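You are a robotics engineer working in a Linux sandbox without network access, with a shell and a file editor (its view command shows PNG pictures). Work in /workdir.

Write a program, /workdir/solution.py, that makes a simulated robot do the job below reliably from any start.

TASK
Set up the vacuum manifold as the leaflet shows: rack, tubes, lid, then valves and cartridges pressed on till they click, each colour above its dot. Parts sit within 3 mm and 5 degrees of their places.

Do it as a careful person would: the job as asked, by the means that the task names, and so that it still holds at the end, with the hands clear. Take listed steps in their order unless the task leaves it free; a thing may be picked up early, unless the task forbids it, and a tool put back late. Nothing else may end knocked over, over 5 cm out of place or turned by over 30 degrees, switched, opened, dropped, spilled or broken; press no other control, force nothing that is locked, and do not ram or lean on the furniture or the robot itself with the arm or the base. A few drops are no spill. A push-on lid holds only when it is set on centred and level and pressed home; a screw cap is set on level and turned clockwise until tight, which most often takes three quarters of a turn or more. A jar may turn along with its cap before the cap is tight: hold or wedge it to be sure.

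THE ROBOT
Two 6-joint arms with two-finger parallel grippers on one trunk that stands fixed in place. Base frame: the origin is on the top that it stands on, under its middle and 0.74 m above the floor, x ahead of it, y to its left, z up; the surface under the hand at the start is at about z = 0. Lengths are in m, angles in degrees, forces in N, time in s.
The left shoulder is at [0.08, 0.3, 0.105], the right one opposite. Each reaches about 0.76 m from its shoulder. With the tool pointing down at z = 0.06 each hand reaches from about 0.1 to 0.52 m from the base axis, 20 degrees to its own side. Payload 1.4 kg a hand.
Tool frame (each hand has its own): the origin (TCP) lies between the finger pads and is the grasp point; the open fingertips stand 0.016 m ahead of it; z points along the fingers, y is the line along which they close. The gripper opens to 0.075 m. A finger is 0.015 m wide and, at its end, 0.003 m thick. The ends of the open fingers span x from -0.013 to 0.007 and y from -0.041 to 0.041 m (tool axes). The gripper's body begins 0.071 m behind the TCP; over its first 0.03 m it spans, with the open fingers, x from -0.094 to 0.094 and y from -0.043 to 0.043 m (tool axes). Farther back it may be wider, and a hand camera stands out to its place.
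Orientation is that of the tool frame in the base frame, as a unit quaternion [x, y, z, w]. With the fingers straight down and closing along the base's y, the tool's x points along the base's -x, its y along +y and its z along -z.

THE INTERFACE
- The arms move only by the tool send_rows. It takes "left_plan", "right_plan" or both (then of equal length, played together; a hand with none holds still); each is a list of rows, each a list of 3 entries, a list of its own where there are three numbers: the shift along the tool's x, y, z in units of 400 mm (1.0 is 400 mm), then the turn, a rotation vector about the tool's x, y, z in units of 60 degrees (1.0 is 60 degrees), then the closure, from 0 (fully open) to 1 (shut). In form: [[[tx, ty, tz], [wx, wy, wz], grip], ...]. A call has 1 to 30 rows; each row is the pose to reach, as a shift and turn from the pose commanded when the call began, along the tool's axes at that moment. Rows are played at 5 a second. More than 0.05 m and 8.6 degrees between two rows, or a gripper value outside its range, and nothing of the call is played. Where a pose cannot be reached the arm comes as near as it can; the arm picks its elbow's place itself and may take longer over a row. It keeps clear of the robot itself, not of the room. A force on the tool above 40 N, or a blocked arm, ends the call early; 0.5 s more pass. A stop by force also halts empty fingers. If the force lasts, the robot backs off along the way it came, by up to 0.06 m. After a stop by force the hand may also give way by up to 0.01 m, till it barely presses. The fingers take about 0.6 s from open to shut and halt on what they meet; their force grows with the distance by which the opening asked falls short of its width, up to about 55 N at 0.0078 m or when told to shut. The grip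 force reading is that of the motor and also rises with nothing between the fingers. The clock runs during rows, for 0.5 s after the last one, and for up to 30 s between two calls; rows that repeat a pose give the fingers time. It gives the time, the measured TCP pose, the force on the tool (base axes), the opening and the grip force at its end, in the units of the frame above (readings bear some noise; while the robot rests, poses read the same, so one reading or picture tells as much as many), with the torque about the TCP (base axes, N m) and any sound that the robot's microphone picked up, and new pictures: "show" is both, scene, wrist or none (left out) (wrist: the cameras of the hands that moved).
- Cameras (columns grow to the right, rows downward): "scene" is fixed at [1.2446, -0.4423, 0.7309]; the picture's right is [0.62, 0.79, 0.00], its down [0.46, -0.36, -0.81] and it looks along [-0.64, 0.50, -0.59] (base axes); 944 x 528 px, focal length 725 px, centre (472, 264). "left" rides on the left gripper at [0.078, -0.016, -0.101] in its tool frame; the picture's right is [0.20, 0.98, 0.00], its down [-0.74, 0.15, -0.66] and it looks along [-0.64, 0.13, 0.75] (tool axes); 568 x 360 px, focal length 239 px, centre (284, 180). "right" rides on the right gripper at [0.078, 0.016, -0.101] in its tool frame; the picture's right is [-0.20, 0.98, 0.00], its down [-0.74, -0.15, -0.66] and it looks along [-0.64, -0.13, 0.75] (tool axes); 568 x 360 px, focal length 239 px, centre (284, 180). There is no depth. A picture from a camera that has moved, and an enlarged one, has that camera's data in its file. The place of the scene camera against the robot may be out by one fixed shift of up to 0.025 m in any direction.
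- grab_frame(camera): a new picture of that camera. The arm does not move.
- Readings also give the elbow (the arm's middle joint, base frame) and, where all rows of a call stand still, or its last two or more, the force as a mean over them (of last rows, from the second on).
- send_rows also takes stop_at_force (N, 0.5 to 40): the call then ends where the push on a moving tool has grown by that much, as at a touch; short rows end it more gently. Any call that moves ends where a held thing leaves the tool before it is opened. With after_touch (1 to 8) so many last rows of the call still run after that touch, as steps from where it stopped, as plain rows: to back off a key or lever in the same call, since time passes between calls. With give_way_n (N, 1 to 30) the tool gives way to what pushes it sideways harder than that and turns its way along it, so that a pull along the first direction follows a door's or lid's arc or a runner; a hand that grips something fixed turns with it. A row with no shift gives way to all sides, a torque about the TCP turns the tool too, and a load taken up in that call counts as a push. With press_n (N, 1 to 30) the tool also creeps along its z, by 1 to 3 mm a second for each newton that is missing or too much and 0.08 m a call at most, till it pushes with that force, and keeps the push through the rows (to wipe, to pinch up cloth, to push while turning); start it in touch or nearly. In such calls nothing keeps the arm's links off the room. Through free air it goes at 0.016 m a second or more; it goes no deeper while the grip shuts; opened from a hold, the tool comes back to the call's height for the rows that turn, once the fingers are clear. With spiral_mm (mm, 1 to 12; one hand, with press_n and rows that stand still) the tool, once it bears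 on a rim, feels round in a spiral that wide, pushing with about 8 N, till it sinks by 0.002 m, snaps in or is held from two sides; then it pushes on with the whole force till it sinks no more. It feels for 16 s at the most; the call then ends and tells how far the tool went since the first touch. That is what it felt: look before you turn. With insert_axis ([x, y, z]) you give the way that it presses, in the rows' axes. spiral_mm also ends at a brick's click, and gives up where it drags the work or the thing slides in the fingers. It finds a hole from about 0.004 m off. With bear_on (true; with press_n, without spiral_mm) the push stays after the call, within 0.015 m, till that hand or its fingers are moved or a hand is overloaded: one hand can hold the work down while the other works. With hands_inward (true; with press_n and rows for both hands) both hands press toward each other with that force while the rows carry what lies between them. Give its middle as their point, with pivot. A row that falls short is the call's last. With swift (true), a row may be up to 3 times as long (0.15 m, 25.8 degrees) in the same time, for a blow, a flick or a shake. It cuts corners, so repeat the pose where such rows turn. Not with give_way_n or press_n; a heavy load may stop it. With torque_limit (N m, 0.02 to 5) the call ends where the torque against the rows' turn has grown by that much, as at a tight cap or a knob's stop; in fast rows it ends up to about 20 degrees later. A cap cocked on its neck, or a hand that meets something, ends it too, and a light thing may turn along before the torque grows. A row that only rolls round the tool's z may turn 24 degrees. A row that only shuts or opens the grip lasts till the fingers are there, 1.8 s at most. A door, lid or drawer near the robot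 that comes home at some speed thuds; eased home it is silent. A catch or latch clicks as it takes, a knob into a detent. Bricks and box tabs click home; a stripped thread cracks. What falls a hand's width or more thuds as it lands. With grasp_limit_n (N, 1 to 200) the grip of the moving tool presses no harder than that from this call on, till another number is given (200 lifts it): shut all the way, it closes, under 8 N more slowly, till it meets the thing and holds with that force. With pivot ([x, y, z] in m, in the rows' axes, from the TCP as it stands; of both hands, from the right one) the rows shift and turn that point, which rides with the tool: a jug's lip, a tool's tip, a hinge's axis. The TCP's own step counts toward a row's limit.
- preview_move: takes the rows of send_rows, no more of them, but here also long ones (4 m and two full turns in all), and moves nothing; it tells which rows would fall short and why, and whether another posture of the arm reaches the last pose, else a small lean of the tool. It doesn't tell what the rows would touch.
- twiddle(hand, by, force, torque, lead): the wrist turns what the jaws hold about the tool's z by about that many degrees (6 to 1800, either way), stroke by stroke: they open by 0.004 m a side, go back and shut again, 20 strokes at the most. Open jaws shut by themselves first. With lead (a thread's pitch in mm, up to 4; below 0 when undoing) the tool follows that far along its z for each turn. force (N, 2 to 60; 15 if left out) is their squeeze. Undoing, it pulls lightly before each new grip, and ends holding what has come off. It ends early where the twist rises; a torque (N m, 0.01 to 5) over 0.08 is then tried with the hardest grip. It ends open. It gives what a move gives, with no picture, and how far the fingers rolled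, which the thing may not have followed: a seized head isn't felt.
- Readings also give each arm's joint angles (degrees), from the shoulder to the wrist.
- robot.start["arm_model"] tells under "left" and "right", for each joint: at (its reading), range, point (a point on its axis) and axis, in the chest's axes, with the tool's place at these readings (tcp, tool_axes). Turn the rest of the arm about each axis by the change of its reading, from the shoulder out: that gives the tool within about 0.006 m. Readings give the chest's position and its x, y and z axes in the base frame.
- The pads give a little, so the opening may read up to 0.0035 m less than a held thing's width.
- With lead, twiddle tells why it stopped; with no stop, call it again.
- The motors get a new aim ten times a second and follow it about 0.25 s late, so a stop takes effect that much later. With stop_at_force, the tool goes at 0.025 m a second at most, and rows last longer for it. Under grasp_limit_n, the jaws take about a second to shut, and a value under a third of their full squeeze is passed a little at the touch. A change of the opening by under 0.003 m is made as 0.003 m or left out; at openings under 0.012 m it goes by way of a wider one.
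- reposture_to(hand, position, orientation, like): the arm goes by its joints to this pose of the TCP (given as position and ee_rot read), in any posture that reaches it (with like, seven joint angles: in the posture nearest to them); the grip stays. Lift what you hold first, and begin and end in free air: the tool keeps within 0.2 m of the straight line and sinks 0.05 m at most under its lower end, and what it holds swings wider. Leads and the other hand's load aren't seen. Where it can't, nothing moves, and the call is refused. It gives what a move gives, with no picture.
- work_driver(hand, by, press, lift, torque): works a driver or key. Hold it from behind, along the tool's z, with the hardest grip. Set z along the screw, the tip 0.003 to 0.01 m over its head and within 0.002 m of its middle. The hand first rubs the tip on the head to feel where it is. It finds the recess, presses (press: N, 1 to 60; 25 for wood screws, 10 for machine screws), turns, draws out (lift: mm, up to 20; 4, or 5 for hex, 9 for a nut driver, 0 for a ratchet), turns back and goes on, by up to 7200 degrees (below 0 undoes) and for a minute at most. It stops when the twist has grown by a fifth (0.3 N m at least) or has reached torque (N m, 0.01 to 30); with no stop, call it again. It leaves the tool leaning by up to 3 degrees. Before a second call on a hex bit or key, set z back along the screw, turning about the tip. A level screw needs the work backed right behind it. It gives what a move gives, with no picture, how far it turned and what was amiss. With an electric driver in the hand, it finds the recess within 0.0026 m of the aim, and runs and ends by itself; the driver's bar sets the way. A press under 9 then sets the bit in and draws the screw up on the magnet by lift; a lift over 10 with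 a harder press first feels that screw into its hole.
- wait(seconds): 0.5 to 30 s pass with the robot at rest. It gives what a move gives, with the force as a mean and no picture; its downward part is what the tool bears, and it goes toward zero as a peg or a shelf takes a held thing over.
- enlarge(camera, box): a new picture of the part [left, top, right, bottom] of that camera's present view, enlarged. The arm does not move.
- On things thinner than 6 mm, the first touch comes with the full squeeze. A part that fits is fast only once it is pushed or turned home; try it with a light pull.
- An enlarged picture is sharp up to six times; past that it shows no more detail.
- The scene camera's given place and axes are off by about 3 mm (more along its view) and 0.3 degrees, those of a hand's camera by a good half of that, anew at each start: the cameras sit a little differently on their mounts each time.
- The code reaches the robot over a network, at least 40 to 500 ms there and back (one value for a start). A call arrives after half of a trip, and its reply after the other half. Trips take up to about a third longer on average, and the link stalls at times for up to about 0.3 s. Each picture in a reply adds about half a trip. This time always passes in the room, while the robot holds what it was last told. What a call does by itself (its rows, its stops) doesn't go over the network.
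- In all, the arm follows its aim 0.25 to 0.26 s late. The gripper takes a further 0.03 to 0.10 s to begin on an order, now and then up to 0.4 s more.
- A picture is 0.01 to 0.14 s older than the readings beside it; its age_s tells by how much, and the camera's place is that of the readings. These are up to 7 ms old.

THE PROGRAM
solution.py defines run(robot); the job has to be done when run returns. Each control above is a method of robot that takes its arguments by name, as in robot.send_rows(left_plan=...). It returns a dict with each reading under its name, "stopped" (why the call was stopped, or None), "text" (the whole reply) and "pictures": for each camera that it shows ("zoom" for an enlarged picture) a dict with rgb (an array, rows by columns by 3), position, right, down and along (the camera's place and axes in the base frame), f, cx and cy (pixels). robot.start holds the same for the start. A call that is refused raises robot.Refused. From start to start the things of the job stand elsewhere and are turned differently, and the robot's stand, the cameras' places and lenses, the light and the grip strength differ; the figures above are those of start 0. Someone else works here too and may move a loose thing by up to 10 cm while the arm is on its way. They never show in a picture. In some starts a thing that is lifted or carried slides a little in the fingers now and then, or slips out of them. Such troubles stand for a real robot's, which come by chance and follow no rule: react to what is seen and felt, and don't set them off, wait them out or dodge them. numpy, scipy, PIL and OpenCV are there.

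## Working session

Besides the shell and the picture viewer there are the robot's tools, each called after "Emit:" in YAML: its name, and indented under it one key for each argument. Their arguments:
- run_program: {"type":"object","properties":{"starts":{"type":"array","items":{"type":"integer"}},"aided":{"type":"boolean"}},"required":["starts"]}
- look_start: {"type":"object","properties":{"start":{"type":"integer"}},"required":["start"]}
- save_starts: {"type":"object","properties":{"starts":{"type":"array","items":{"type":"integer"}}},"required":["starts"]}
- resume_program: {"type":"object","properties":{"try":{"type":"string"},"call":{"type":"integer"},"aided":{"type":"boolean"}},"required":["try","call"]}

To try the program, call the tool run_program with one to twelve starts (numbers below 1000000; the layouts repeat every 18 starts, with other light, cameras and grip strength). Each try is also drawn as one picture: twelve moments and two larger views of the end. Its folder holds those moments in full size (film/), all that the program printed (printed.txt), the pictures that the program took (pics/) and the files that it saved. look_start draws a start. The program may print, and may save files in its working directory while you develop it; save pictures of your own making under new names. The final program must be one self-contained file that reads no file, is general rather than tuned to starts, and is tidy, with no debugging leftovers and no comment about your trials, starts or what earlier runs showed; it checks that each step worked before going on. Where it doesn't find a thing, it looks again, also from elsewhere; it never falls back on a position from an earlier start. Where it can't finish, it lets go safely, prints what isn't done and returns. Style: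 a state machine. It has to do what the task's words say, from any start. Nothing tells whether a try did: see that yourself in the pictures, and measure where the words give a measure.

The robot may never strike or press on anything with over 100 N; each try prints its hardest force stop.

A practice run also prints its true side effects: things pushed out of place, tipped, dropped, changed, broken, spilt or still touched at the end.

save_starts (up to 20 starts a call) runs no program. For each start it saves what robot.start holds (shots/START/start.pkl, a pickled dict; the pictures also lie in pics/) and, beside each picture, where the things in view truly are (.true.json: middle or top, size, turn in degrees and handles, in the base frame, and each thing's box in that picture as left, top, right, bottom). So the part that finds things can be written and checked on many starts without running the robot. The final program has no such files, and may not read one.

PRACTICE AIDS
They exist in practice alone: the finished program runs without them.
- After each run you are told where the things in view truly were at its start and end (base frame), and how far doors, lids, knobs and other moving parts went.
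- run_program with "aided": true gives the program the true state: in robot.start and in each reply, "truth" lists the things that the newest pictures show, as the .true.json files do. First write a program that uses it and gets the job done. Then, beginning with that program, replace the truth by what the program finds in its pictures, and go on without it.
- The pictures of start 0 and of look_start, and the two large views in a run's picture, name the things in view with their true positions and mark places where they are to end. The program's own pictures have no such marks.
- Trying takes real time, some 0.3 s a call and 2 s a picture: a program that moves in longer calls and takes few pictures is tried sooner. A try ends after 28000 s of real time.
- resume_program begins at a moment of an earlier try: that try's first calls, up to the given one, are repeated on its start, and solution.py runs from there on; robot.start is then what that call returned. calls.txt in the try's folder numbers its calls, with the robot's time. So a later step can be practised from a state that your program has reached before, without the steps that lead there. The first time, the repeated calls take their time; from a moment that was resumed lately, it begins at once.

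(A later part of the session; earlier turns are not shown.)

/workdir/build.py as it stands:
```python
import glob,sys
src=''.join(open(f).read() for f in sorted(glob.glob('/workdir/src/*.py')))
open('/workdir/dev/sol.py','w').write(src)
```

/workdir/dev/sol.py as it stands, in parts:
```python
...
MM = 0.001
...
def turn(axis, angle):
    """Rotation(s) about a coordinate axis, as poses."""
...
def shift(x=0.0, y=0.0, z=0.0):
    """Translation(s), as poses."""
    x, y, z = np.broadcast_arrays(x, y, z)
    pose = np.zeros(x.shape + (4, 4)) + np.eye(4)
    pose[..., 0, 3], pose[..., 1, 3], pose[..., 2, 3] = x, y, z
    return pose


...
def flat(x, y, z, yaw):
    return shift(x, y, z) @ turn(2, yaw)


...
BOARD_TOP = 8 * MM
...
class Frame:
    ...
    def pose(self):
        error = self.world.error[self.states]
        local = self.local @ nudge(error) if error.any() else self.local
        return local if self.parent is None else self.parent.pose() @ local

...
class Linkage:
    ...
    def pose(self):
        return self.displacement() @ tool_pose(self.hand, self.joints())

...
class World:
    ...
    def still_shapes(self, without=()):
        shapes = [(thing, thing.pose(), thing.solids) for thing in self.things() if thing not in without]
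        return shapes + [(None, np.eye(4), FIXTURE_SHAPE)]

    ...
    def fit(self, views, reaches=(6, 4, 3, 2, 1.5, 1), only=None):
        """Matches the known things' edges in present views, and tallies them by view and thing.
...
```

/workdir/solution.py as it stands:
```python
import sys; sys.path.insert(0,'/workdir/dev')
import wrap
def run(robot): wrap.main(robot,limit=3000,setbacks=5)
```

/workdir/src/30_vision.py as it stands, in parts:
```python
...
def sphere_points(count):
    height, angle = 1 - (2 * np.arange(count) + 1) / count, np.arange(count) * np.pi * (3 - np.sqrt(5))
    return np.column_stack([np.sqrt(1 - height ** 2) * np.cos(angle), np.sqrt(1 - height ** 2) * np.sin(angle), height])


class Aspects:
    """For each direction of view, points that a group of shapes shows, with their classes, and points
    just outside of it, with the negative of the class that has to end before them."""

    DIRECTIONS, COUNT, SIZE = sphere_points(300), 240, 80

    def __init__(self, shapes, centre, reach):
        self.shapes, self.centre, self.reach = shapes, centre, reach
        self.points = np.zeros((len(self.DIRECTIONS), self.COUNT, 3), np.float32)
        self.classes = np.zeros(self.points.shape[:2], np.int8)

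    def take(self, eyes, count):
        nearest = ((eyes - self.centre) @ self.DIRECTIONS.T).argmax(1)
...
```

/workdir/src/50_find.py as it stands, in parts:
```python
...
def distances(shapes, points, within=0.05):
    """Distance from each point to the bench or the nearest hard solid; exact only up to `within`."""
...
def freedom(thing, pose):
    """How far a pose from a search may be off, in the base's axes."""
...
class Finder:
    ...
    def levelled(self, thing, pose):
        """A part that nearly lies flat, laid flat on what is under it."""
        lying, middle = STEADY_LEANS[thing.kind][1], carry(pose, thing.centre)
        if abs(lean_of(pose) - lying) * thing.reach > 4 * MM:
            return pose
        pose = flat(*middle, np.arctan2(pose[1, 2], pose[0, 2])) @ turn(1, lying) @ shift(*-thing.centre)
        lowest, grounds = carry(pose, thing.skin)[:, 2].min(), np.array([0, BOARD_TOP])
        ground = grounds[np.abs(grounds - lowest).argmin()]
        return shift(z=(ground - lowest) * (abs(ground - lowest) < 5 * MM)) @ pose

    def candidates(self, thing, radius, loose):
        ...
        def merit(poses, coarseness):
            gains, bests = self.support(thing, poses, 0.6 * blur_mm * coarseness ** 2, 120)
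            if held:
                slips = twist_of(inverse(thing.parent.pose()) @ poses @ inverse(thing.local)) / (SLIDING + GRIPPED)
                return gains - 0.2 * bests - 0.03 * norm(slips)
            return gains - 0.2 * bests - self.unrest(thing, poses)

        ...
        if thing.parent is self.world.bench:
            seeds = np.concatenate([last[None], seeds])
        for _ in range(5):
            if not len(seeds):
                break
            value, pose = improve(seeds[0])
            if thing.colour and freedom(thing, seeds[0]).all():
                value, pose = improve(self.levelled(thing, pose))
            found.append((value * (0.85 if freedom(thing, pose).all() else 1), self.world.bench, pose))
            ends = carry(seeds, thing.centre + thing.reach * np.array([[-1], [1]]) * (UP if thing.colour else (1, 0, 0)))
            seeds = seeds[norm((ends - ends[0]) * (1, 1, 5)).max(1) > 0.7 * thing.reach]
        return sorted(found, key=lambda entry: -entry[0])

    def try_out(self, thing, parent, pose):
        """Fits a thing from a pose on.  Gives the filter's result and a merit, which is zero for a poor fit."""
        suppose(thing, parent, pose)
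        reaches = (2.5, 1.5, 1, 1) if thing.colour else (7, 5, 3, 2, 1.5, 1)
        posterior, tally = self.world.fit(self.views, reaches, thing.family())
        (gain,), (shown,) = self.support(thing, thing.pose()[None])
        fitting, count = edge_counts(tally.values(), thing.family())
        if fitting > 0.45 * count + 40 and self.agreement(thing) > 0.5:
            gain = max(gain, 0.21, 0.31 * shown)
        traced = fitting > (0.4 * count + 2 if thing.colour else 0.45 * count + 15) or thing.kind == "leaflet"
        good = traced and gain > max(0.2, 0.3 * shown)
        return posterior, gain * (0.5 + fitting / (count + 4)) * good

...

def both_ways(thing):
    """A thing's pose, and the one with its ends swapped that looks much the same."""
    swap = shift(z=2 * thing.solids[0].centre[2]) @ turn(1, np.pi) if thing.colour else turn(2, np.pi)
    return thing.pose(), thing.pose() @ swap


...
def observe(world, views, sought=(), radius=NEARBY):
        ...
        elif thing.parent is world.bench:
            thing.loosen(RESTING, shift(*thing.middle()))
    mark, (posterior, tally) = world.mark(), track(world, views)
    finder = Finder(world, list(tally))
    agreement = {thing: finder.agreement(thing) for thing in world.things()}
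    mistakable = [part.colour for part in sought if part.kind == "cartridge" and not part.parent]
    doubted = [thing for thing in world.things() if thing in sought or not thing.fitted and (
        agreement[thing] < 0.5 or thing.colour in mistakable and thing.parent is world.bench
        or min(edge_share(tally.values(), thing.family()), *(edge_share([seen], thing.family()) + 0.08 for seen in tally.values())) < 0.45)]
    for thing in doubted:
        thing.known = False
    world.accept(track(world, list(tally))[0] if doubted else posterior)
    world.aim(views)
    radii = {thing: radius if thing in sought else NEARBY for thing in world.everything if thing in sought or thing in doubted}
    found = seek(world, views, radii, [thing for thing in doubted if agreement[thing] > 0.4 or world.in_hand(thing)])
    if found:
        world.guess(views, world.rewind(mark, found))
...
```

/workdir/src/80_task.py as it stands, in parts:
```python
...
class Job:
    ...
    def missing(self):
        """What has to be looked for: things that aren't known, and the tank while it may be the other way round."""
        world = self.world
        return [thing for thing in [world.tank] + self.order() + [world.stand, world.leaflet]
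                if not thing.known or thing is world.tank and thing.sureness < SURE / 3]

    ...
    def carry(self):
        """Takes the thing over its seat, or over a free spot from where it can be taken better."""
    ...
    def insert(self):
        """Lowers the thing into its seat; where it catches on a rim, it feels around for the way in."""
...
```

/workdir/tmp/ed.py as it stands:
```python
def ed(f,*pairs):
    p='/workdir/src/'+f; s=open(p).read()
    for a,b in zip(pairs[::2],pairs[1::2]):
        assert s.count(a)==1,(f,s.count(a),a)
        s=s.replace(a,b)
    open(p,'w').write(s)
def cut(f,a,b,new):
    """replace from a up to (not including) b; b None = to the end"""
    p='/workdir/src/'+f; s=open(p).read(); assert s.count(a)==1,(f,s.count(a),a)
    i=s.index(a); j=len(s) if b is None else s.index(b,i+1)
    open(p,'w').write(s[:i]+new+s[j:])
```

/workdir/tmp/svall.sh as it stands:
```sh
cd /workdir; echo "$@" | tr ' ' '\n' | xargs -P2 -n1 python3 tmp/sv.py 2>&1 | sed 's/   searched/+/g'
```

View /workdir/tmp/m.png

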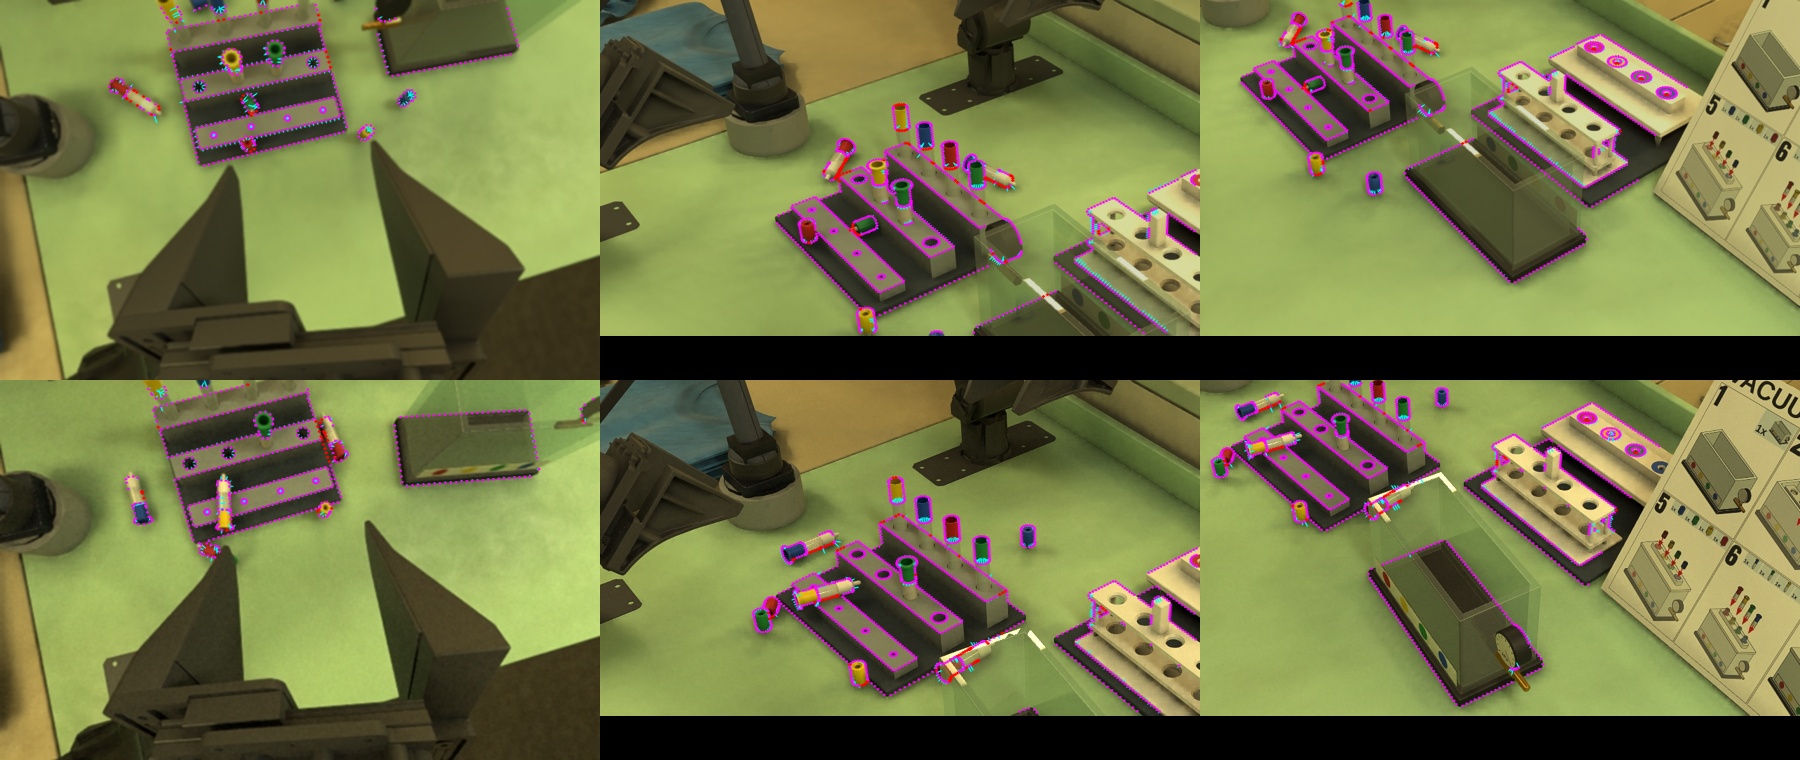

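```bash
cd /workdir && python3 - <<'E'
import sys; sys.path.insert(0,'tmp')
from ed import *
ed('30_vision.py','sphere_points(300), 240, 80','sphere_points(300), 480, 80')
ed('50_find.py','0.6 * blur_mm * coarseness ** 2, 120)','0.6 * blur_mm * coarseness ** 2, Aspects.COUNT if thing.kind == "board" else 120)',
'(0.85 if freedom(thing, pose).all() else 1)','(0.78 if freedom(thing, pose).all() else 1)',
'''        pose = flat(*middle, np.arctan2(pose[1, 2], pose[0, 2])) @ turn(1, lying) @ shift(*-thing.centre)
        lowest, grounds = carry(pose, thing.skin)[:, 2].min(), np.array([0, BOARD_TOP])
        ground = grounds[np.abs(grounds - lowest).argmin()]
        return shift(z=(ground - lowest) * (abs(ground - lowest) < 5 * MM)) @ pose
''','''        level = flat(*middle, np.arctan2(pose[1, 2], pose[0, 2])) @ turn(1, lying) @ shift(*-thing.centre)
        drops = carry(level, thing.skin)[:, 2].min() - np.array([0, BOARD_TOP])
        level = shift(z=-drops[np.abs(drops).argmin()]) @ level
        sunk = distances(self.world.still_shapes([thing]), carry(level, thing.skin)).min() < -1.5 * MM
        return pose if sunk or np.abs(drops).min() > 5 * MM else level
''','else 0.45 * count + 15)','else least_share(thing) * count + 15)','for seen in tally.values())) < 0.45)]','for seen in tally.values())) < least_share(thing))]',
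'''def both_ways(thing):''','''def least_share(thing):
    """The share of a thing's edges that has to fit.  Half of a plain board's fit even if it is off."""
    return 0.7 if thing.kind == "board" else 0.45


def both_ways(thing):''')
ed('80_task.py','[world.stand, world.leaflet]','[world.stand, world.leaflet, world.board]')
E
python3 build.py; sh tmp/svall.sh 14_0 14_1 14_5 14_14 14_15 14_16; grep -h -E 'press|PRESS|BACK_OUT' runs/014_start1/trace.txt | tail -22 | cut -c1-100; grep -h 'RELEASE' runs/014_start{0,5}/trace.txt | cut -c1-100
```

```text
+14_0 23s off [5.6 1. ] sure [317, 176, 22, 42, 7, 38] 
+14_1 24s off [-2.8 -1.1] sure [223, 188, 0, 24, 43, 34] 
+14_5 19s off [8.3 2.9] sure [168, 222, 25, 32, 23, 25] 
+14_14 21s off [-2.4  0.5] sure [196, 169, 11, 38, 33, 28] 
+14_15 20s off [0.4 0.7] sure [234, 150, 34, 41, 37, 16] 
++14_16 25s off [3.9 0.1] sure [366, 164, 64, 71, 77, 80] 
[169 355s] BACK_OUT  off [-1.7 -0.6 60.1  0.4  5.8 -0. ] 
[315 624s] PRESS  off [-0.5 -0.  15.   0.2  0.2 -0. ] 
[317 628s]   press 25.0 height -0.2
[352 694s] PRESS  off [ 0.2  0.1 14.1 -0.5  0.1  0. ] 
[354 699s]   press 25.0 height 0.5
[394 782s] BACK_OUT  off [ 2.7 -0.2 15.1 -0.1 -5.5 -0. ] 
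[410 807s] PRESS  off [ 0.8  1.4 14.8 -0.1  0.8  0. ] 
[412 812s]   press 25.0 height 0.5
[443 872s] PRESS  off [-0.4  0.5 12.2 -0.5  0.7  0. ] 
[445 876s]   press 25.0 height 0.4
[478 936s] PRESS  off [-3.4 -0.3 11.6 -0.6  3.   0. ] 
[480 940s]   press 25.0 height 6.8
[482 947s]   press 28.0 height 6.7
[482 947s] BACK_OUT  off [ 3.8 -7.1  6.7 -0.2 -3.  -0. ] 
[498 967s] PRESS  off [-1.2 -0.2  8.1 -0.4  1.2  0. ] 
[500 971s]   press 25.0 height -0.9
[532 1030s] PRESS  off [-0.7 -0.1 12.1  0.5  3.4 -0. ] 
[534 1034s]   press 25.0 height -0.1
[563 1081s] PRESS  off [ 0.3 -0.2 15.3 -0.4  3.1  0. ] 
[565 1085s]   press 25.0 height -0.7
[593 1135s] PRESS  off [-0.2 -0.3 13.7  0.2  0.8 -0. ] 
[595 1141s]   press 25.0 height -0.6
[76 191s] RELEASE  off [ 0.6 -1.1 34.3  0.  -0.6  0.1] 
[111 266s] RELEASE  off [-2.2  0.4 15.9  0.2  0.7 -0. ] 
[146 344s] RELEASE  off [ 1.1  0.1 10.5  0.1 -0.1  0. ] 
[191 424s] RELEASE  off [ 0.2 -0.2  2.6 -0.2 -0.3 -0. ] 
[262 559s] RELEASE  off [ 0.   0.7  4.9  0.2  0.  -0. ] 
[339 731s] RELEASE  off [-2.9 -0.9  5.8  0.4  1.3  0.3] 
[388 847s] RELEASE  off [-0.  -0.2  0.4  0.2 -0.4  0. ] 
[417 903s] RELEASE  off [-1.5 -1.5 -0.6  0.  -0.1  0. ] 
[459 996s] RELEASE  off [ 0.2 -1.7  0.8  0.2 -0.2  0. ] 
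[490 1054s] RELEASE  off [-0.2 -2.   0.5 -0.1 -0.3 -0. ] 
[523 1122s] RELEASE  off [-0.9 -1.2 -1.   0.1  0.1 -0. ] 
[569 1231s] RELEASE  off [ 0.2 -1.  -0.4  0.1 -0.4  0. ] 
[621 1351s] RELEASE  off [ 1.9 -0.2 -0.8  0.2 -0.4  0. ] 
[654 1421s] RELEASE  off [-1.4 -0.6 -0.8  0.   0.3 -0. ] 
[99 224s] RELEASE  off [ 1.1  1.   6.5 -0.1 -0.1  0. ] 
[134 289s] RELEASE  off [ 1.1 -1.1 24.2  0.1 -0.6  0. ] 
[168 352s] RELEASE  off [ 1.6  1.   3.9 -0.1 -0.2 -0. ] 
[201 416s] RELEASE  off [-0.6 -0.5  1.1  0.  -0.1  0. ] 
[238 484s] RELEASE  off [-0.1  0.5  7.   0.   0.  -0. ] 
[292 587s] RELEASE  off [ 1.1 -0.8  0.5 -0.  -0.3 -0.1] 
[337 678s] RELEASE  off [ 0.6  0.8 -0.2  0.1  0.5 -0. ] 
[372 745s] RELEASE  off [ 0.2 -1.2 -0.2 -0.1 -0.3 -0. ] 
[405 808s] RELEASE  off [-0.6  1.1 -0.4  0.1  0.3 -0. ] 
[438 866s] RELEASE  off [-0.6 -0.6  0.1  0.4 -0.6  0. ] 
[475 935s] RELEASE  off [-0.1  0.2 -1.  -0.2  0.1  0. ] 
[527 1044s] RELEASE  off [ 0.6 -1.  -0.5 -0.2  0.1  0. ] 
[557 1104s] RELEASE  off [ 0.1  0.1 -0.5 -0.1 -0.  -0. ] 
[590 1168s] RELEASE  off [ 0.7 -0.5 -0.6  0.3 -0.6  0. ] 
```

```bash
cd /workdir && sed -i 's/limit=3000,setbacks=5/limit=4200,setbacks=7/' solution.py && sh tmp/mon.sh
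```

```text
(no output)
```

Emit:
run_program:
  starts: [2,3,4,7,8,11]
  aided: true

```text
start 2: the program ran to its end; ended at 1488 s after 703 calls; force stops 0; side effects: none; picture: runs/015_start2/film.png
truly, at the start (base frame, m): manifold tank middle [0.662, -0.051, 0.062], turned 3.0 degrees; collection rack middle [0.6, 0.143, 0.057], turned 109.0 degrees; manifold lid middle [0.525, 0.338, 0.031], turned 172.0 degrees; red collection tube middle [0.316, 0.082, 0.058], turned 0.0 degrees; yellow collection tube middle [0.212, 0.082, 0.058], turned 0.0 degrees; green collection tube middle [0.368, 0.082, 0.058], turned 0.0 degrees; blue collection tube middle [0.264, 0.082, 0.058], turned 0.0 degrees; red flow valve middle [0.28, -0.01, 0.016], turned 4.0 degrees; red extraction cartridge middle [0.123, 0.056, 0.009], turned 36.0 degrees; yellow flow valve middle [0.346, -0.101, 0.008], turned 4.0 degrees; yellow extraction cartridge middle [0.264, 0.02, 0.045], turned 0.0 degrees; green flow valve middle [0.237, -0.089, 0.015], turned 2.0 degrees; green extraction cartridge middle [0.316, 0.02, 0.045], turned 0.0 degrees; blue flow valve middle [0.334, 0.262, 0.015], turned 144.0 degrees; blue extraction cartridge middle [0.152, 0.102, 0.009], turned 6.0 degrees; lid board middle [0.554, 0.222, 0.004], turned -3.0 degrees
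truly, at the end (base frame, m): manifold tank middle [0.662, -0.051, 0.062], turned 3.0 degrees; collection rack middle [0.638, -0.051, 0.061], turned 4.0 degrees; manifold lid middle [0.64, -0.053, 0.125], turned 3.0 degrees; red collection tube middle [0.572, -0.056, 0.067], turned -40.0 degrees; yellow collection tube middle [0.616, -0.053, 0.067], turned -59.0 degrees; green collection tube middle [0.66, -0.05, 0.067], turned -51.0 degrees; blue collection tube middle [0.703, -0.047, 0.067], turned -24.0 degrees; red flow valve middle [0.574, -0.057, 0.157], turned -58.0 degrees; red extraction cartridge middle [0.574, -0.057, 0.201], turned 49.0 degrees; yellow flow valve middle [0.618, -0.054, 0.158], turned 31.0 degrees; yellow extraction cartridge middle [0.618, -0.054, 0.201], turned 50.0 degrees; green flow valve middle [0.662, -0.051, 0.158], turned -62.0 degrees; green extraction cartridge middle [0.662, -0.051, 0.201], turned -160.0 degrees; blue flow valve middle [0.706, -0.049, 0.158], turned 91.0 degrees; blue extraction cartridge middle [0.706, -0.049, 0.201], turned 38.0 degrees; spectrophotometer wavelength dial middle [0.226, 0.745, 0.215], turned to -0.0 degrees (shut 0.0, open 150.0)
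truly, parts that move: spectrophotometer wavelength dial turns from 0 (shut) to 150 (open) degrees: -0 at the start, -0 to -0 on the way, -0 at the end
Setback: the left arm stopped in row 4 (left hand): the arm was blocked (forearm on something outside); the commanded pose is now the measured one
Setback: the left arm stopped in row 4 (left hand): the arm was blocked (forearm on something outside); the commanded pose is now the measured one
Setback: the fingers missed the blue valve
The manifold is set up.

start 3: the program ran to its end; ended at 1172 s after 570 calls; force stops 1, the hardest at 40 N; side effects: none; picture: runs/015_start3/film.png
truly, at the start (base frame, m): manifold tank middle [0.637, 0.049, 0.062], turned -2.0 degrees; collection rack middle [0.55, 0.172, 0.057], turned 0.0 degrees; manifold lid middle [0.44, 0.329, 0.031], turned 153.0 degrees; red collection tube middle [0.316, 0.082, 0.058], turned 0.0 degrees; yellow collection tube middle [0.212, 0.082, 0.058], turned 0.0 degrees; green collection tube middle [0.368, 0.082, 0.058], turned 0.0 degrees; blue collection tube middle [0.264, 0.082, 0.058], turned 0.0 degrees; red flow valve middle [0.295, -0.088, 0.015], turned 177.0 degrees; red extraction cartridge middle [0.131, 0.139, 0.009], turned -21.0 degrees; yellow flow valve middle [0.346, -0.01, 0.016], turned 174.0 degrees; yellow extraction cartridge middle [0.264, 0.02, 0.045], turned 0.0 degrees; green flow valve middle [0.212, -0.042, 0.027], turned 0.0 degrees; green extraction cartridge middle [0.316, 0.02, 0.045], turned 0.0 degrees; blue flow valve middle [0.153, 0.081, 0.008], turned -89.0 degrees; blue extraction cartridge middle [0.231, -0.124, 0.009], turned -2.0 degrees; lid board middle [0.55, 0.24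, 0.004], turned 0.0 degrees
truly, at the end (base frame, m): manifold tank middle [0.637, 0.049, 0.062], turned -2.0 degrees; collection rack middle [0.615, 0.05, 0.061], turned -2.0 degrees; manifold lid middle [0.615, 0.049, 0.125], turned -2.0 degrees; red collection tube middle [0.549, 0.053, 0.067], turned 29.0 degrees; yellow collection tube middle [0.593, 0.051, 0.067], turned 59.0 degrees; green collection tube middle [0.637, 0.049, 0.067], turned 29.0 degrees; blue collection tube middle [0.68, 0.047, 0.067], turned 39.0 degrees; red flow valve middle [0.549, 0.052, 0.157], turned 178.0 degrees; red extraction cartridge middle [0.549, 0.052, 0.201], turned 58.0 degrees; yellow flow valve middle [0.593, 0.05, 0.158], turned -157.0 degrees; yellow extraction cartridge middle [0.593, 0.05, 0.201], turned 28.0 degrees; green flow valve middle [0.637, 0.049, 0.158], turned 38.0 degrees; green extraction cartridge middle [0.637, 0.048, 0.201], turned -139.0 degrees; blue flow valve middle [0.681, 0.047, 0.158], turned 75.0 degrees; blue extraction cartridge middle [0.681, 0.047, 0.201], turned 41.0 degrees; spectrophotometer wavelength dial middle [0.226, 0.745, 0.215], turned to -0.0 degrees (shut 0.0, open 150.0)
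truly, parts that move: spectrophotometer wavelength dial turns from 0 (shut) to 150 (open) degrees: -0 at the start, -0 to -0 on the way, -0 at the end
Setback: the left arm stopped in row 8 (left hand): the force on the tool passed its limit at 40 N (the readings are from after the stop); the commanded pose is now the measured one
The manifold is set up.

start 4: the program ran to its end; ended at 1276 s after 566 calls; force stops 0; side effects: none; picture: runs/015_start4/film.png
truly, at the start (base frame, m): manifold tank middle [0.605, 0.026, 0.062], turned 11.0 degrees; collection rack middle [0.55, 0.172, 0.057], turned 0.0 degrees; manifold lid middle [0.22, 0.289, 0.027], turned -67.0 degrees; red collection tube middle [0.316, 0.082, 0.058], turned 0.0 degrees; yellow collection tube middle [0.212, 0.082, 0.058], turned 0.0 degrees; green collection tube middle [0.368, 0.082, 0.058], turned 0.0 degrees; blue collection tube middle [0.264, 0.082, 0.058], turned 0.0 degrees; red flow valve middle [0.27, -0.067, 0.023], turned 104.0 degrees; red extraction cartridge middle [0.455, 0.085, 0.009], turned -13.0 degrees; yellow flow valve middle [0.351, -0.009, 0.023], turned -126.0 degrees; yellow extraction cartridge middle [0.235, -0.011, 0.021], turned 91.0 degrees; green flow valve middle [0.306, -0.085, 0.015], turned -51.0 degrees; green extraction cartridge middle [0.249, 0.051, 0.017], turned 86.0 degrees; blue flow valve middle [0.159, 0.043, 0.015], turned 37.0 degrees; blue extraction cartridge middle [0.375, -0.128, 0.009], turned -33.0 degrees; lid board middle [0.55, 0.24, 0.004], turned 0.0 degrees
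truly, at the end (base frame, m): manifold tank middle [0.605, 0.026, 0.062], turned 11.0 degrees; collection rack middle [0.581, 0.022, 0.061], turned 11.0 degrees; manifold lid middle [0.582, 0.021, 0.125], turned 11.0 degrees; red collection tube middle [0.517, 0.01, 0.067], turned -41.0 degrees; yellow collection tube middle [0.56, 0.018, 0.067], turned -59.0 degrees; green collection tube middle [0.602, 0.026, 0.067], turned -41.0 degrees; blue collection tube middle [0.646, 0.035, 0.067], turned -21.0 degrees; red flow valve middle [0.518, 0.008, 0.157], turned 123.0 degrees; red extraction cartridge middle [0.518, 0.008, 0.201], turned 15.0 degrees; yellow flow valve middle [0.561, 0.017, 0.157], turned 174.0 degrees; yellow extraction cartridge middle [0.561, 0.017, 0.201], turned -155.0 degrees; green flow valve middle [0.604, 0.025, 0.157], turned -61.0 degrees; green extraction cartridge middle [0.604, 0.025, 0.201], turned -159.0 degrees; blue flow valve middle [0.647, 0.034, 0.158], turned 20.0 degrees; blue extraction cartridge middle [0.647, 0.034, 0.201], turned 36.0 degrees; spectrophotometer wavelength dial middle [0.226, 0.745, 0.215], turned to -0.0 degrees (shut 0.0, open 150.0)
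truly, parts that move: spectrophotometer wavelength dial turns from 0 (shut) to 150 (open) degrees: -0 at the start, -0 to -0 on the way, -0 at the end
The manifold is set up.

start 7: the program ran to its end; ended at 1450 s after 639 calls; force stops 0; side effects: none; picture: runs/015_start7/film.png
truly, at the start (base frame, m): manifold tank middle [0.47, 0.0, 0.062], turned 0.0 degrees; collection rack middle [0.459, 0.147, 0.057], turned 29.0 degrees; manifold lid middle [0.47, 0.322, 0.035], turned 164.0 degrees; red collection tube middle [0.216, 0.082, 0.058], turned 0.0 degrees; yellow collection tube middle [0.112, 0.082, 0.058], turned 0.0 degrees; green collection tube middle [0.268, 0.082, 0.058], turned 0.0 degrees; blue collection tube middle [0.164, 0.082, 0.058], turned 0.0 degrees; red flow valve middle [0.19, -0.096, 0.015], turned 67.0 degrees; red extraction cartridge middle [0.285, 0.173, 0.009], turned -101.0 degrees; yellow flow valve middle [0.261, -0.105, 0.015], turned 137.0 degrees; yellow extraction cartridge middle [0.126, 0.044, 0.017], turned -91.0 degrees; green flow valve middle [0.167, -0.008, 0.023], turned -168.0 degrees; green extraction cartridge middle [0.216, 0.02, 0.045], turned 0.0 degrees; blue flow valve middle [0.32, 0.106, 0.015], turned -96.0 degrees; blue extraction cartridge middle [0.021, 0.115, 0.009], turned 65.0 degrees; lid board middle [0.45, 0.24, 0.004], turned 0.0 degrees
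truly, at the end (base frame, m): manifold tank middle [0.47, 0.0, 0.062], turned 0.0 degrees; collection rack middle [0.447, 0.001, 0.061], turned 0.0 degrees; manifold lid middle [0.447, 0.0, 0.125], turned 0.0 degrees; red flow valve middle [0.381, 0.0, 0.158], turned 82.0 degrees; red extraction cartridge middle [0.285, 0.173, 0.009], turned -101.0 degrees; yellow flow valve middle [0.425, 0.0, 0.158], turned 137.0 degrees; yellow extraction cartridge middle [0.126, 0.044, 0.017], turned -91.0 degrees; green flow valve middle [0.469, 0.0, 0.157], turned 131.0 degrees; green extraction cartridge middle [0.469, 0.0, 0.201], turned 37.0 degrees; blue flow valve middle [0.513, 0.0, 0.157], turned -56.0 degrees; blue extraction cartridge middle [0.513, 0.0, 0.201], turned 42.0 degrees; cuvette drawer middle [0.111, 0.73, 0.013], slid to 0.0 (shut 0.0, open 0.368)
truly, parts that move: cuvette drawer slides from 0 (shut) to 368 (open) mm: 0 at the start, 0 to 0 on the way, 0 at the end
The yellow cartridge can't be put in place.
Not in place: yellow cartridge, red cartridge

start 8: the program ran to its end; ended at 1246 s after 579 calls; force stops 0; side effects: none; picture: runs/015_start8/film.png
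truly, at the start (base frame, m): manifold tank middle [0.613, -0.028, 0.062], turned 110.0 degrees; collection rack middle [0.55, 0.172, 0.057], turned 0.0 degrees; manifold lid middle [0.531, 0.315, 0.035], turned 167.0 degrees; red collection tube middle [0.316, 0.082, 0.058], turned 0.0 degrees; yellow collection tube middle [0.212, 0.082, 0.058], turned 0.0 degrees; green collection tube middle [0.368, 0.082, 0.058], turned 0.0 degrees; blue collection tube middle [0.264, 0.082, 0.058], turned 0.0 degrees; red flow valve middle [0.264, -0.042, 0.027], turned 0.0 degrees; red extraction cartridge middle [0.197, 0.154, 0.009], turned -154.0 degrees; yellow flow valve middle [0.385, -0.097, 0.015], turned 118.0 degrees; yellow extraction cartridge middle [0.264, 0.02, 0.045], turned 0.0 degrees; green flow valve middle [0.308, -0.066, 0.023], turned 43.0 degrees; green extraction cartridge middle [0.316, 0.02, 0.045], turned 0.0 degrees; blue flow valve middle [0.395, 0.226, 0.015], turned 25.0 degrees; blue extraction cartridge middle [0.346, 0.271, 0.009], turned -139.0 degrees; lid board middle [0.55, 0.24, 0.004], turned 0.0 degrees
truly, at the end (base frame, m): manifold tank middle [0.613, -0.028, 0.062], turned 110.0 degrees; collection rack middle [0.623, -0.05, 0.061], turned -69.0 degrees; manifold lid middle [0.62, -0.05, 0.125], turned 110.0 degrees; red collection tube middle [0.646, -0.113, 0.067], turned -50.0 degrees; yellow collection tube middle [0.63, -0.071, 0.067], turned -53.0 degrees; green collection tube middle [0.614, -0.03, 0.067], turned -31.0 degrees; blue collection tube middle [0.599, 0.011, 0.067], turned -31.0 degrees; red flow valve middle [0.643, -0.112, 0.158], turned -57.0 degrees; red extraction cartridge middle [0.643, -0.112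, 0.201], turned 119.0 degrees; yellow flow valve middle [0.627, -0.071, 0.158], turned 117.0 degrees; yellow extraction cartridge middle [0.627, -0.071, 0.201], turned 21.0 degrees; green flow valve middle [0.612, -0.03, 0.158], turned -6.0 degrees; green extraction cartridge middle [0.612, -0.03, 0.201], turned 66.0 degrees; blue flow valve middle [0.597, 0.012, 0.158], turned -109.0 degrees; blue extraction cartridge middle [0.596, 0.012, 0.201], turned 96.0 degrees; spectrophotometer wavelength dial middle [0.226, 0.745, 0.215], turned to -0.0 degrees (shut 0.0, open 150.0)
truly, parts that move: spectrophotometer wavelength dial turns from 0 (shut) to 150 (open) degrees: -0 at the start, -0 to -0 on the way, -0 at the end
Setback: the left arm stopped in row 21 (left hand): the held thing left the tool; the commanded pose is now the measured one
The manifold is set up.

start 11: the program ran to its end; ended at 781 s after 306 calls; force stops 0; side effects: none; picture: runs/015_start11/film.png
truly, at the start (base frame, m): manifold tank middle [0.605, -0.032, 0.062], turned -100.0 degrees; collection rack middle [0.55, 0.172, 0.057], turned 0.0 degrees; manifold lid middle [0.474, 0.358, 0.031], turned 175.0 degrees; red collection tube middle [0.316, 0.082, 0.058], turned 0.0 degrees; yellow collection tube middle [0.212, 0.082, 0.058], turned 0.0 degrees; green collection tube middle [0.368, 0.082, 0.058], turned 0.0 degrees; blue collection tube middle [0.264, 0.082, 0.058], turned 0.0 degrees; red flow valve middle [0.243, -0.01, 0.016], turned 180.0 degrees; red extraction cartridge middle [0.47, 0.07, 0.009], turned -168.0 degrees; yellow flow valve middle [0.435, -0.092, 0.015], turned 172.0 degrees; yellow extraction cartridge middle [0.264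, 0.02, 0.045], turned 0.0 degrees; green flow valve middle [0.286, -0.097, 0.015], turned -82.0 degrees; green extraction cartridge middle [0.316, 0.02, 0.045], turned 0.0 degrees; blue flow valve middle [0.483, -0.119, 0.015], turned -35.0 degrees; blue extraction cartridge middle [0.203, 0.184, 0.009], turned 35.0 degrees; lid board middle [0.55, 0.24, 0.004], turned 0.0 degrees
truly, at the end (base frame, m): manifold tank middle [0.605, -0.032, 0.062], turned -100.0 degrees; collection rack middle [0.61, -0.008, 0.061], turned 80.0 degrees; manifold lid middle [0.474, 0.358, 0.031], turned 175.0 degrees; red collection tube middle [0.621, 0.057, 0.067], turned 9.0 degrees; yellow collection tube middle [0.613, 0.013, 0.067], turned -43.0 degrees; green collection tube middle [0.605, -0.03, 0.067], turned -50.0 degrees; blue collection tube middle [0.598, -0.073, 0.067], turned -80.0 degrees; red flow valve middle [0.243, -0.011, 0.016], turned 180.0 degrees; red extraction cartridge middle [0.47, 0.07, 0.009], turned -168.0 degrees; yellow flow valve middle [0.435, -0.092, 0.015], turned 172.0 degrees; yellow extraction cartridge middle [0.264, 0.02, 0.045], turned 0.0 degrees; green flow valve middle [0.286, -0.097, 0.015], turned -82.0 degrees; green extraction cartridge middle [0.316, 0.02, 0.045], turned 0.0 degrees; blue flow valve middle [0.483, -0.119, 0.015], turned -35.0 degrees; blue extraction cartridge middle [0.203, 0.184, 0.009], turned 35.0 degrees
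truly, parts that move: cuvette drawer slides from 0 (shut) to 368 (open) mm: 0 at the start, 0 to 0 on the way, 0 at the end
Setback: the left arm stopped in row 10 (left hand): the held thing left the tool; the commanded pose is now the measured one
The lid can't be put in place.
Not in place: lid, red valve, yellow valve, green valve, blue valve, red cartridge, yellow cartridge, green cartridge, blue cartridge
```

```bash
cd /workdir; sort -k2 -n tmp/mem.txt | tail -1; python3 tmp/sum.py 15
```

```text
03:31:27 1724 1.23 296 293 277 267 265 256 
2 L2 search:2 reach:29 grasp:25 lay_down:8 align:15 back_out:1 press:8 recover:3 release:14 lost 0  real 2347 cpu 220
       293 Setback: the left arm stopped in row 4 (left hand): the arm was blocked (forearm on something out
       302 Setback: the left arm stopped in row 4 (left hand): the arm was blocked (forearm on something out
       314 Setback: the fingers missed the blue valve
       397 BACK_OUT  off [-1.9 -0.4 12.7 -0.  10.   0. ] 
3 L3 search:1 reach:19 grasp:18 lay_down:4 align:14 press:8 recover:1 release:14 lost 0  real 2028 cpu 182
       312 Setback: the left arm stopped in row 8 (left hand): the force on the tool passed its limit at 40 
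4 L4 search:1 reach:21 inspect:2 grasp:18 lay_down:5 align:14 press:8 release:14 lost 0  real 2055 cpu 197
       411 INSPECT
       424 INSPECT
7 L7 search:1 reach:33 inspect:16 grasp:16 lay_down:5 align:17 back_out:5 press:11 release:12 lost 0  real 2471 cpu 270
       383 BACK_OUT  off [-0.4 -1.9  2.1 -0.2 -1.1 -0. ] 
       401 BACK_OUT  off [-1.8 -0.8 -3.3 -0.3  0.4  0. ] 
       419 BACK_OUT  off [-2.3 -2.  -3.8 -0.5  0.8  0. ] 
       438 BACK_OUT  off [ 1.3 -1.2  0.6 -0.1 -0.6 -0. ] 
       455 BACK_OUT  off [ 1.6 -0.7  6.8 -0.3 -1.8 -0. ] 
       563 INSPECT
       568 INSPECT
       570 INSPECT
       572 INSPECT
       576 INSPECT
       580 INSPECT
       585 INSPECT
8 L8 search:3 reach:20 grasp:18 lay_down:3 align:14 press:8 recover:1 release:14 lost 1  real 2060 cpu 196
       428 Setback: the left arm stopped in row 21 (left hand): the held thing left the tool; the commanded 
11 L11 search:2 reach:24 inspect:16 grasp:7 lay_down:2 align:5 recover:1 release:5 lost 0  real 1143 cpu 136
       54 Setback: the left arm stopped in row 10 (left hand): the held thing left the tool; the commanded 
       235 INSPECT
       240 INSPECT
       245 INSPECT
       250 INSPECT
       252 INSPECT
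       254 INSPECT
       260 INSPECT
       262 INSPECT
       268 INSPECT
       274 INSPECT
       276 INSPECT
```

```bash
cd /workdir && tr() { awk -F'[][ ]' -v a=$2 -v b=$3 '$2>=a&&$2<=b' runs/$1/trace.txt | grep -v -E 'TEXT|SURVEY|CHOOSE|RECOVER' | cut -c1-200; echo; }; tr 015_start2 283 330; tr 015_start3 296 322; tr 015_start7 362 402
```

```text
[283 595s]   look 3.1s right hand [-0.3 -0.5 -1.1] 
[283 595s] REACH blue valve  
[288 612s]   look 1.3s left hand [ 1.6  0.1 -0.4] 
[288 612s] GRASP  blue valve@bench [342.7 262.7  14.5] l0.2 y-16.6 left slant -40 at [ 5.5  0.  29.7] open 34 cost 4.0 q [ 23.  16. 127.  48.  38. -74.] 
[290 617s]   settle 3.5 in 2
[293 623s] !! Setback: the left arm stopped in row 4 (left hand): the arm was blocked (forearm on something outside); the commanded pose is now the measured one
[295 624s] REACH blue valve  
[298 629s]   look 1.4s left hand [ 0.8 -0.3 -0.2] 
[298 629s] GRASP  blue valve@bench [342.7 262.7  14.4] l0.3 y-1.6 left slant -40 at [ 5.5  0.  29.7] open 34 cost 4.3 q [ 23.  16. 127.  48.  38. -74.] 
[300 634s]   settle 4.4 in 2
[302 638s] !! Setback: the left arm stopped in row 4 (left hand): the arm was blocked (forearm on something outside); the commanded pose is now the measured one
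[304 640s] REACH blue valve  
[310 663s]   look 1.1s left hand [-1.   1.5  0.1] 
[310 663s] GRASP  blue valve@bench [343.  262.3  14.5] l0.2 y-14.5 left slant -40 at [ 5.5  0.  33.7] open 34 cost 4.2 q [-39.  13. 130.  46. -39.  78.] 
[311 666s]   settle 0.2 in 1
[313 670s]   settle 0.7 in 1
[314 671s] !! Setback: the fingers missed the blue valve
[317 676s] SEARCH   
[327 701s]   look 3.4s left hand [ 0.  0. -0.]  blue valve@bench [353.6 268.4   7.5] l81.9 y-31.0;
[327 701s] REACH blue valve  

[299 600s]   look 1.1s left hand [-2.  -0.6  0.6]  inhand [ 0.   0.   0.4  0.   0.9 -0. ];
[304 609s]   settle 0.8 in 4
[307 609s]   look 1.0s left hand [-0.   0.9 -0.9]  inhand [-0.2  0.   0.2 -0.   0.4  0. ];
[310 615s]   settle 0.8 in 3
[310 615s] PRESS  off [ 0.3 -0.  15.1 -0.5  0.   0. ] 
[312 619s] !! Setback: the left arm stopped in row 8 (left hand): the force on the tool passed its limit at 40 N (the readings are from after the stop); the commanded pose is now the measured one
[312 619s] RELEASE  off [-0.9 -2.1 -3.3 -0.2 -0.1 -0. ] 
[316 624s] VERIFY   
[319 624s]   look 3.6s left hand [-0.2  1.2  0.7] 
[319 624s] REACH yellow valve  

[364 786s]   look 2.6s left hand [-0.2  0.7 -0.4] 
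[364 786s] GRASP  red valve@bench [203.2 -96.1  14.5] l0.7 y-12.3 left slant 54 at [-5.2  0.  21.3] open 34 cost 0.6 q [-83.  16. 123.   2. -39. -39.] 
[365 790s]   settle 0.9 in 1
[367 794s]   settle 0.5 in 1
[369 798s] CARRY  w 14.9 
[370 804s] ALIGN   
[374 810s]   look 0.9s left hand [ 0.1 -1.3  0.4]  inhand [-0.8  0.1  0.  -0.1  0.7  0. ];
[376 815s]   settle 0.8 in 1
[379 815s]   look 0.9s left hand [ 0.1 -0.3  0.3]  inhand [-0.1  0.  -0.4 -0.  -0.1 -0. ];
[379 815s]   settle 0.6 in 0
[379 815s] PRESS  off [-0.2  0.2 13.7  0.3  0.3 -0. ] 
[381 821s]   press 25.0 height 3.7
[383 828s]   press 28.0 height 2.1
[383 828s] BACK_OUT  off [-0.4 -1.9  2.1 -0.2 -1.1 -0. ] 
[384 829s] CARRY  w 14.9 
[385 831s] ALIGN   
[388 831s]   look 2.4s left hand [-0.  0. -0.]  inhand [ 0. -0. -0.  0.  0. -0.];
[393 842s]   settle 2.1 in 4
[396 842s]   look 2.7s left hand [-0.1  0.8 -1.3]  lid@tank [460.9   2.7 129.6] l0.9 y-0.5; red tube@rack [395.    5.6  67.8] l1.2 y54.7; inhand [ 0.5 -0.   0.3  0.   0.  -0. ]; yellow valve@lid [439.
[400 851s]   settle 1.9 in 4
[400 851s] PRESS  off [-0.8 -0.4 11.8  0.1 -0.7  0. ] 
[401 853s] BACK_OUT  off [-1.8 -0.8 -3.3 -0.3  0.4  0. ] 
[402 855s] CARRY  w 14.9 
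```

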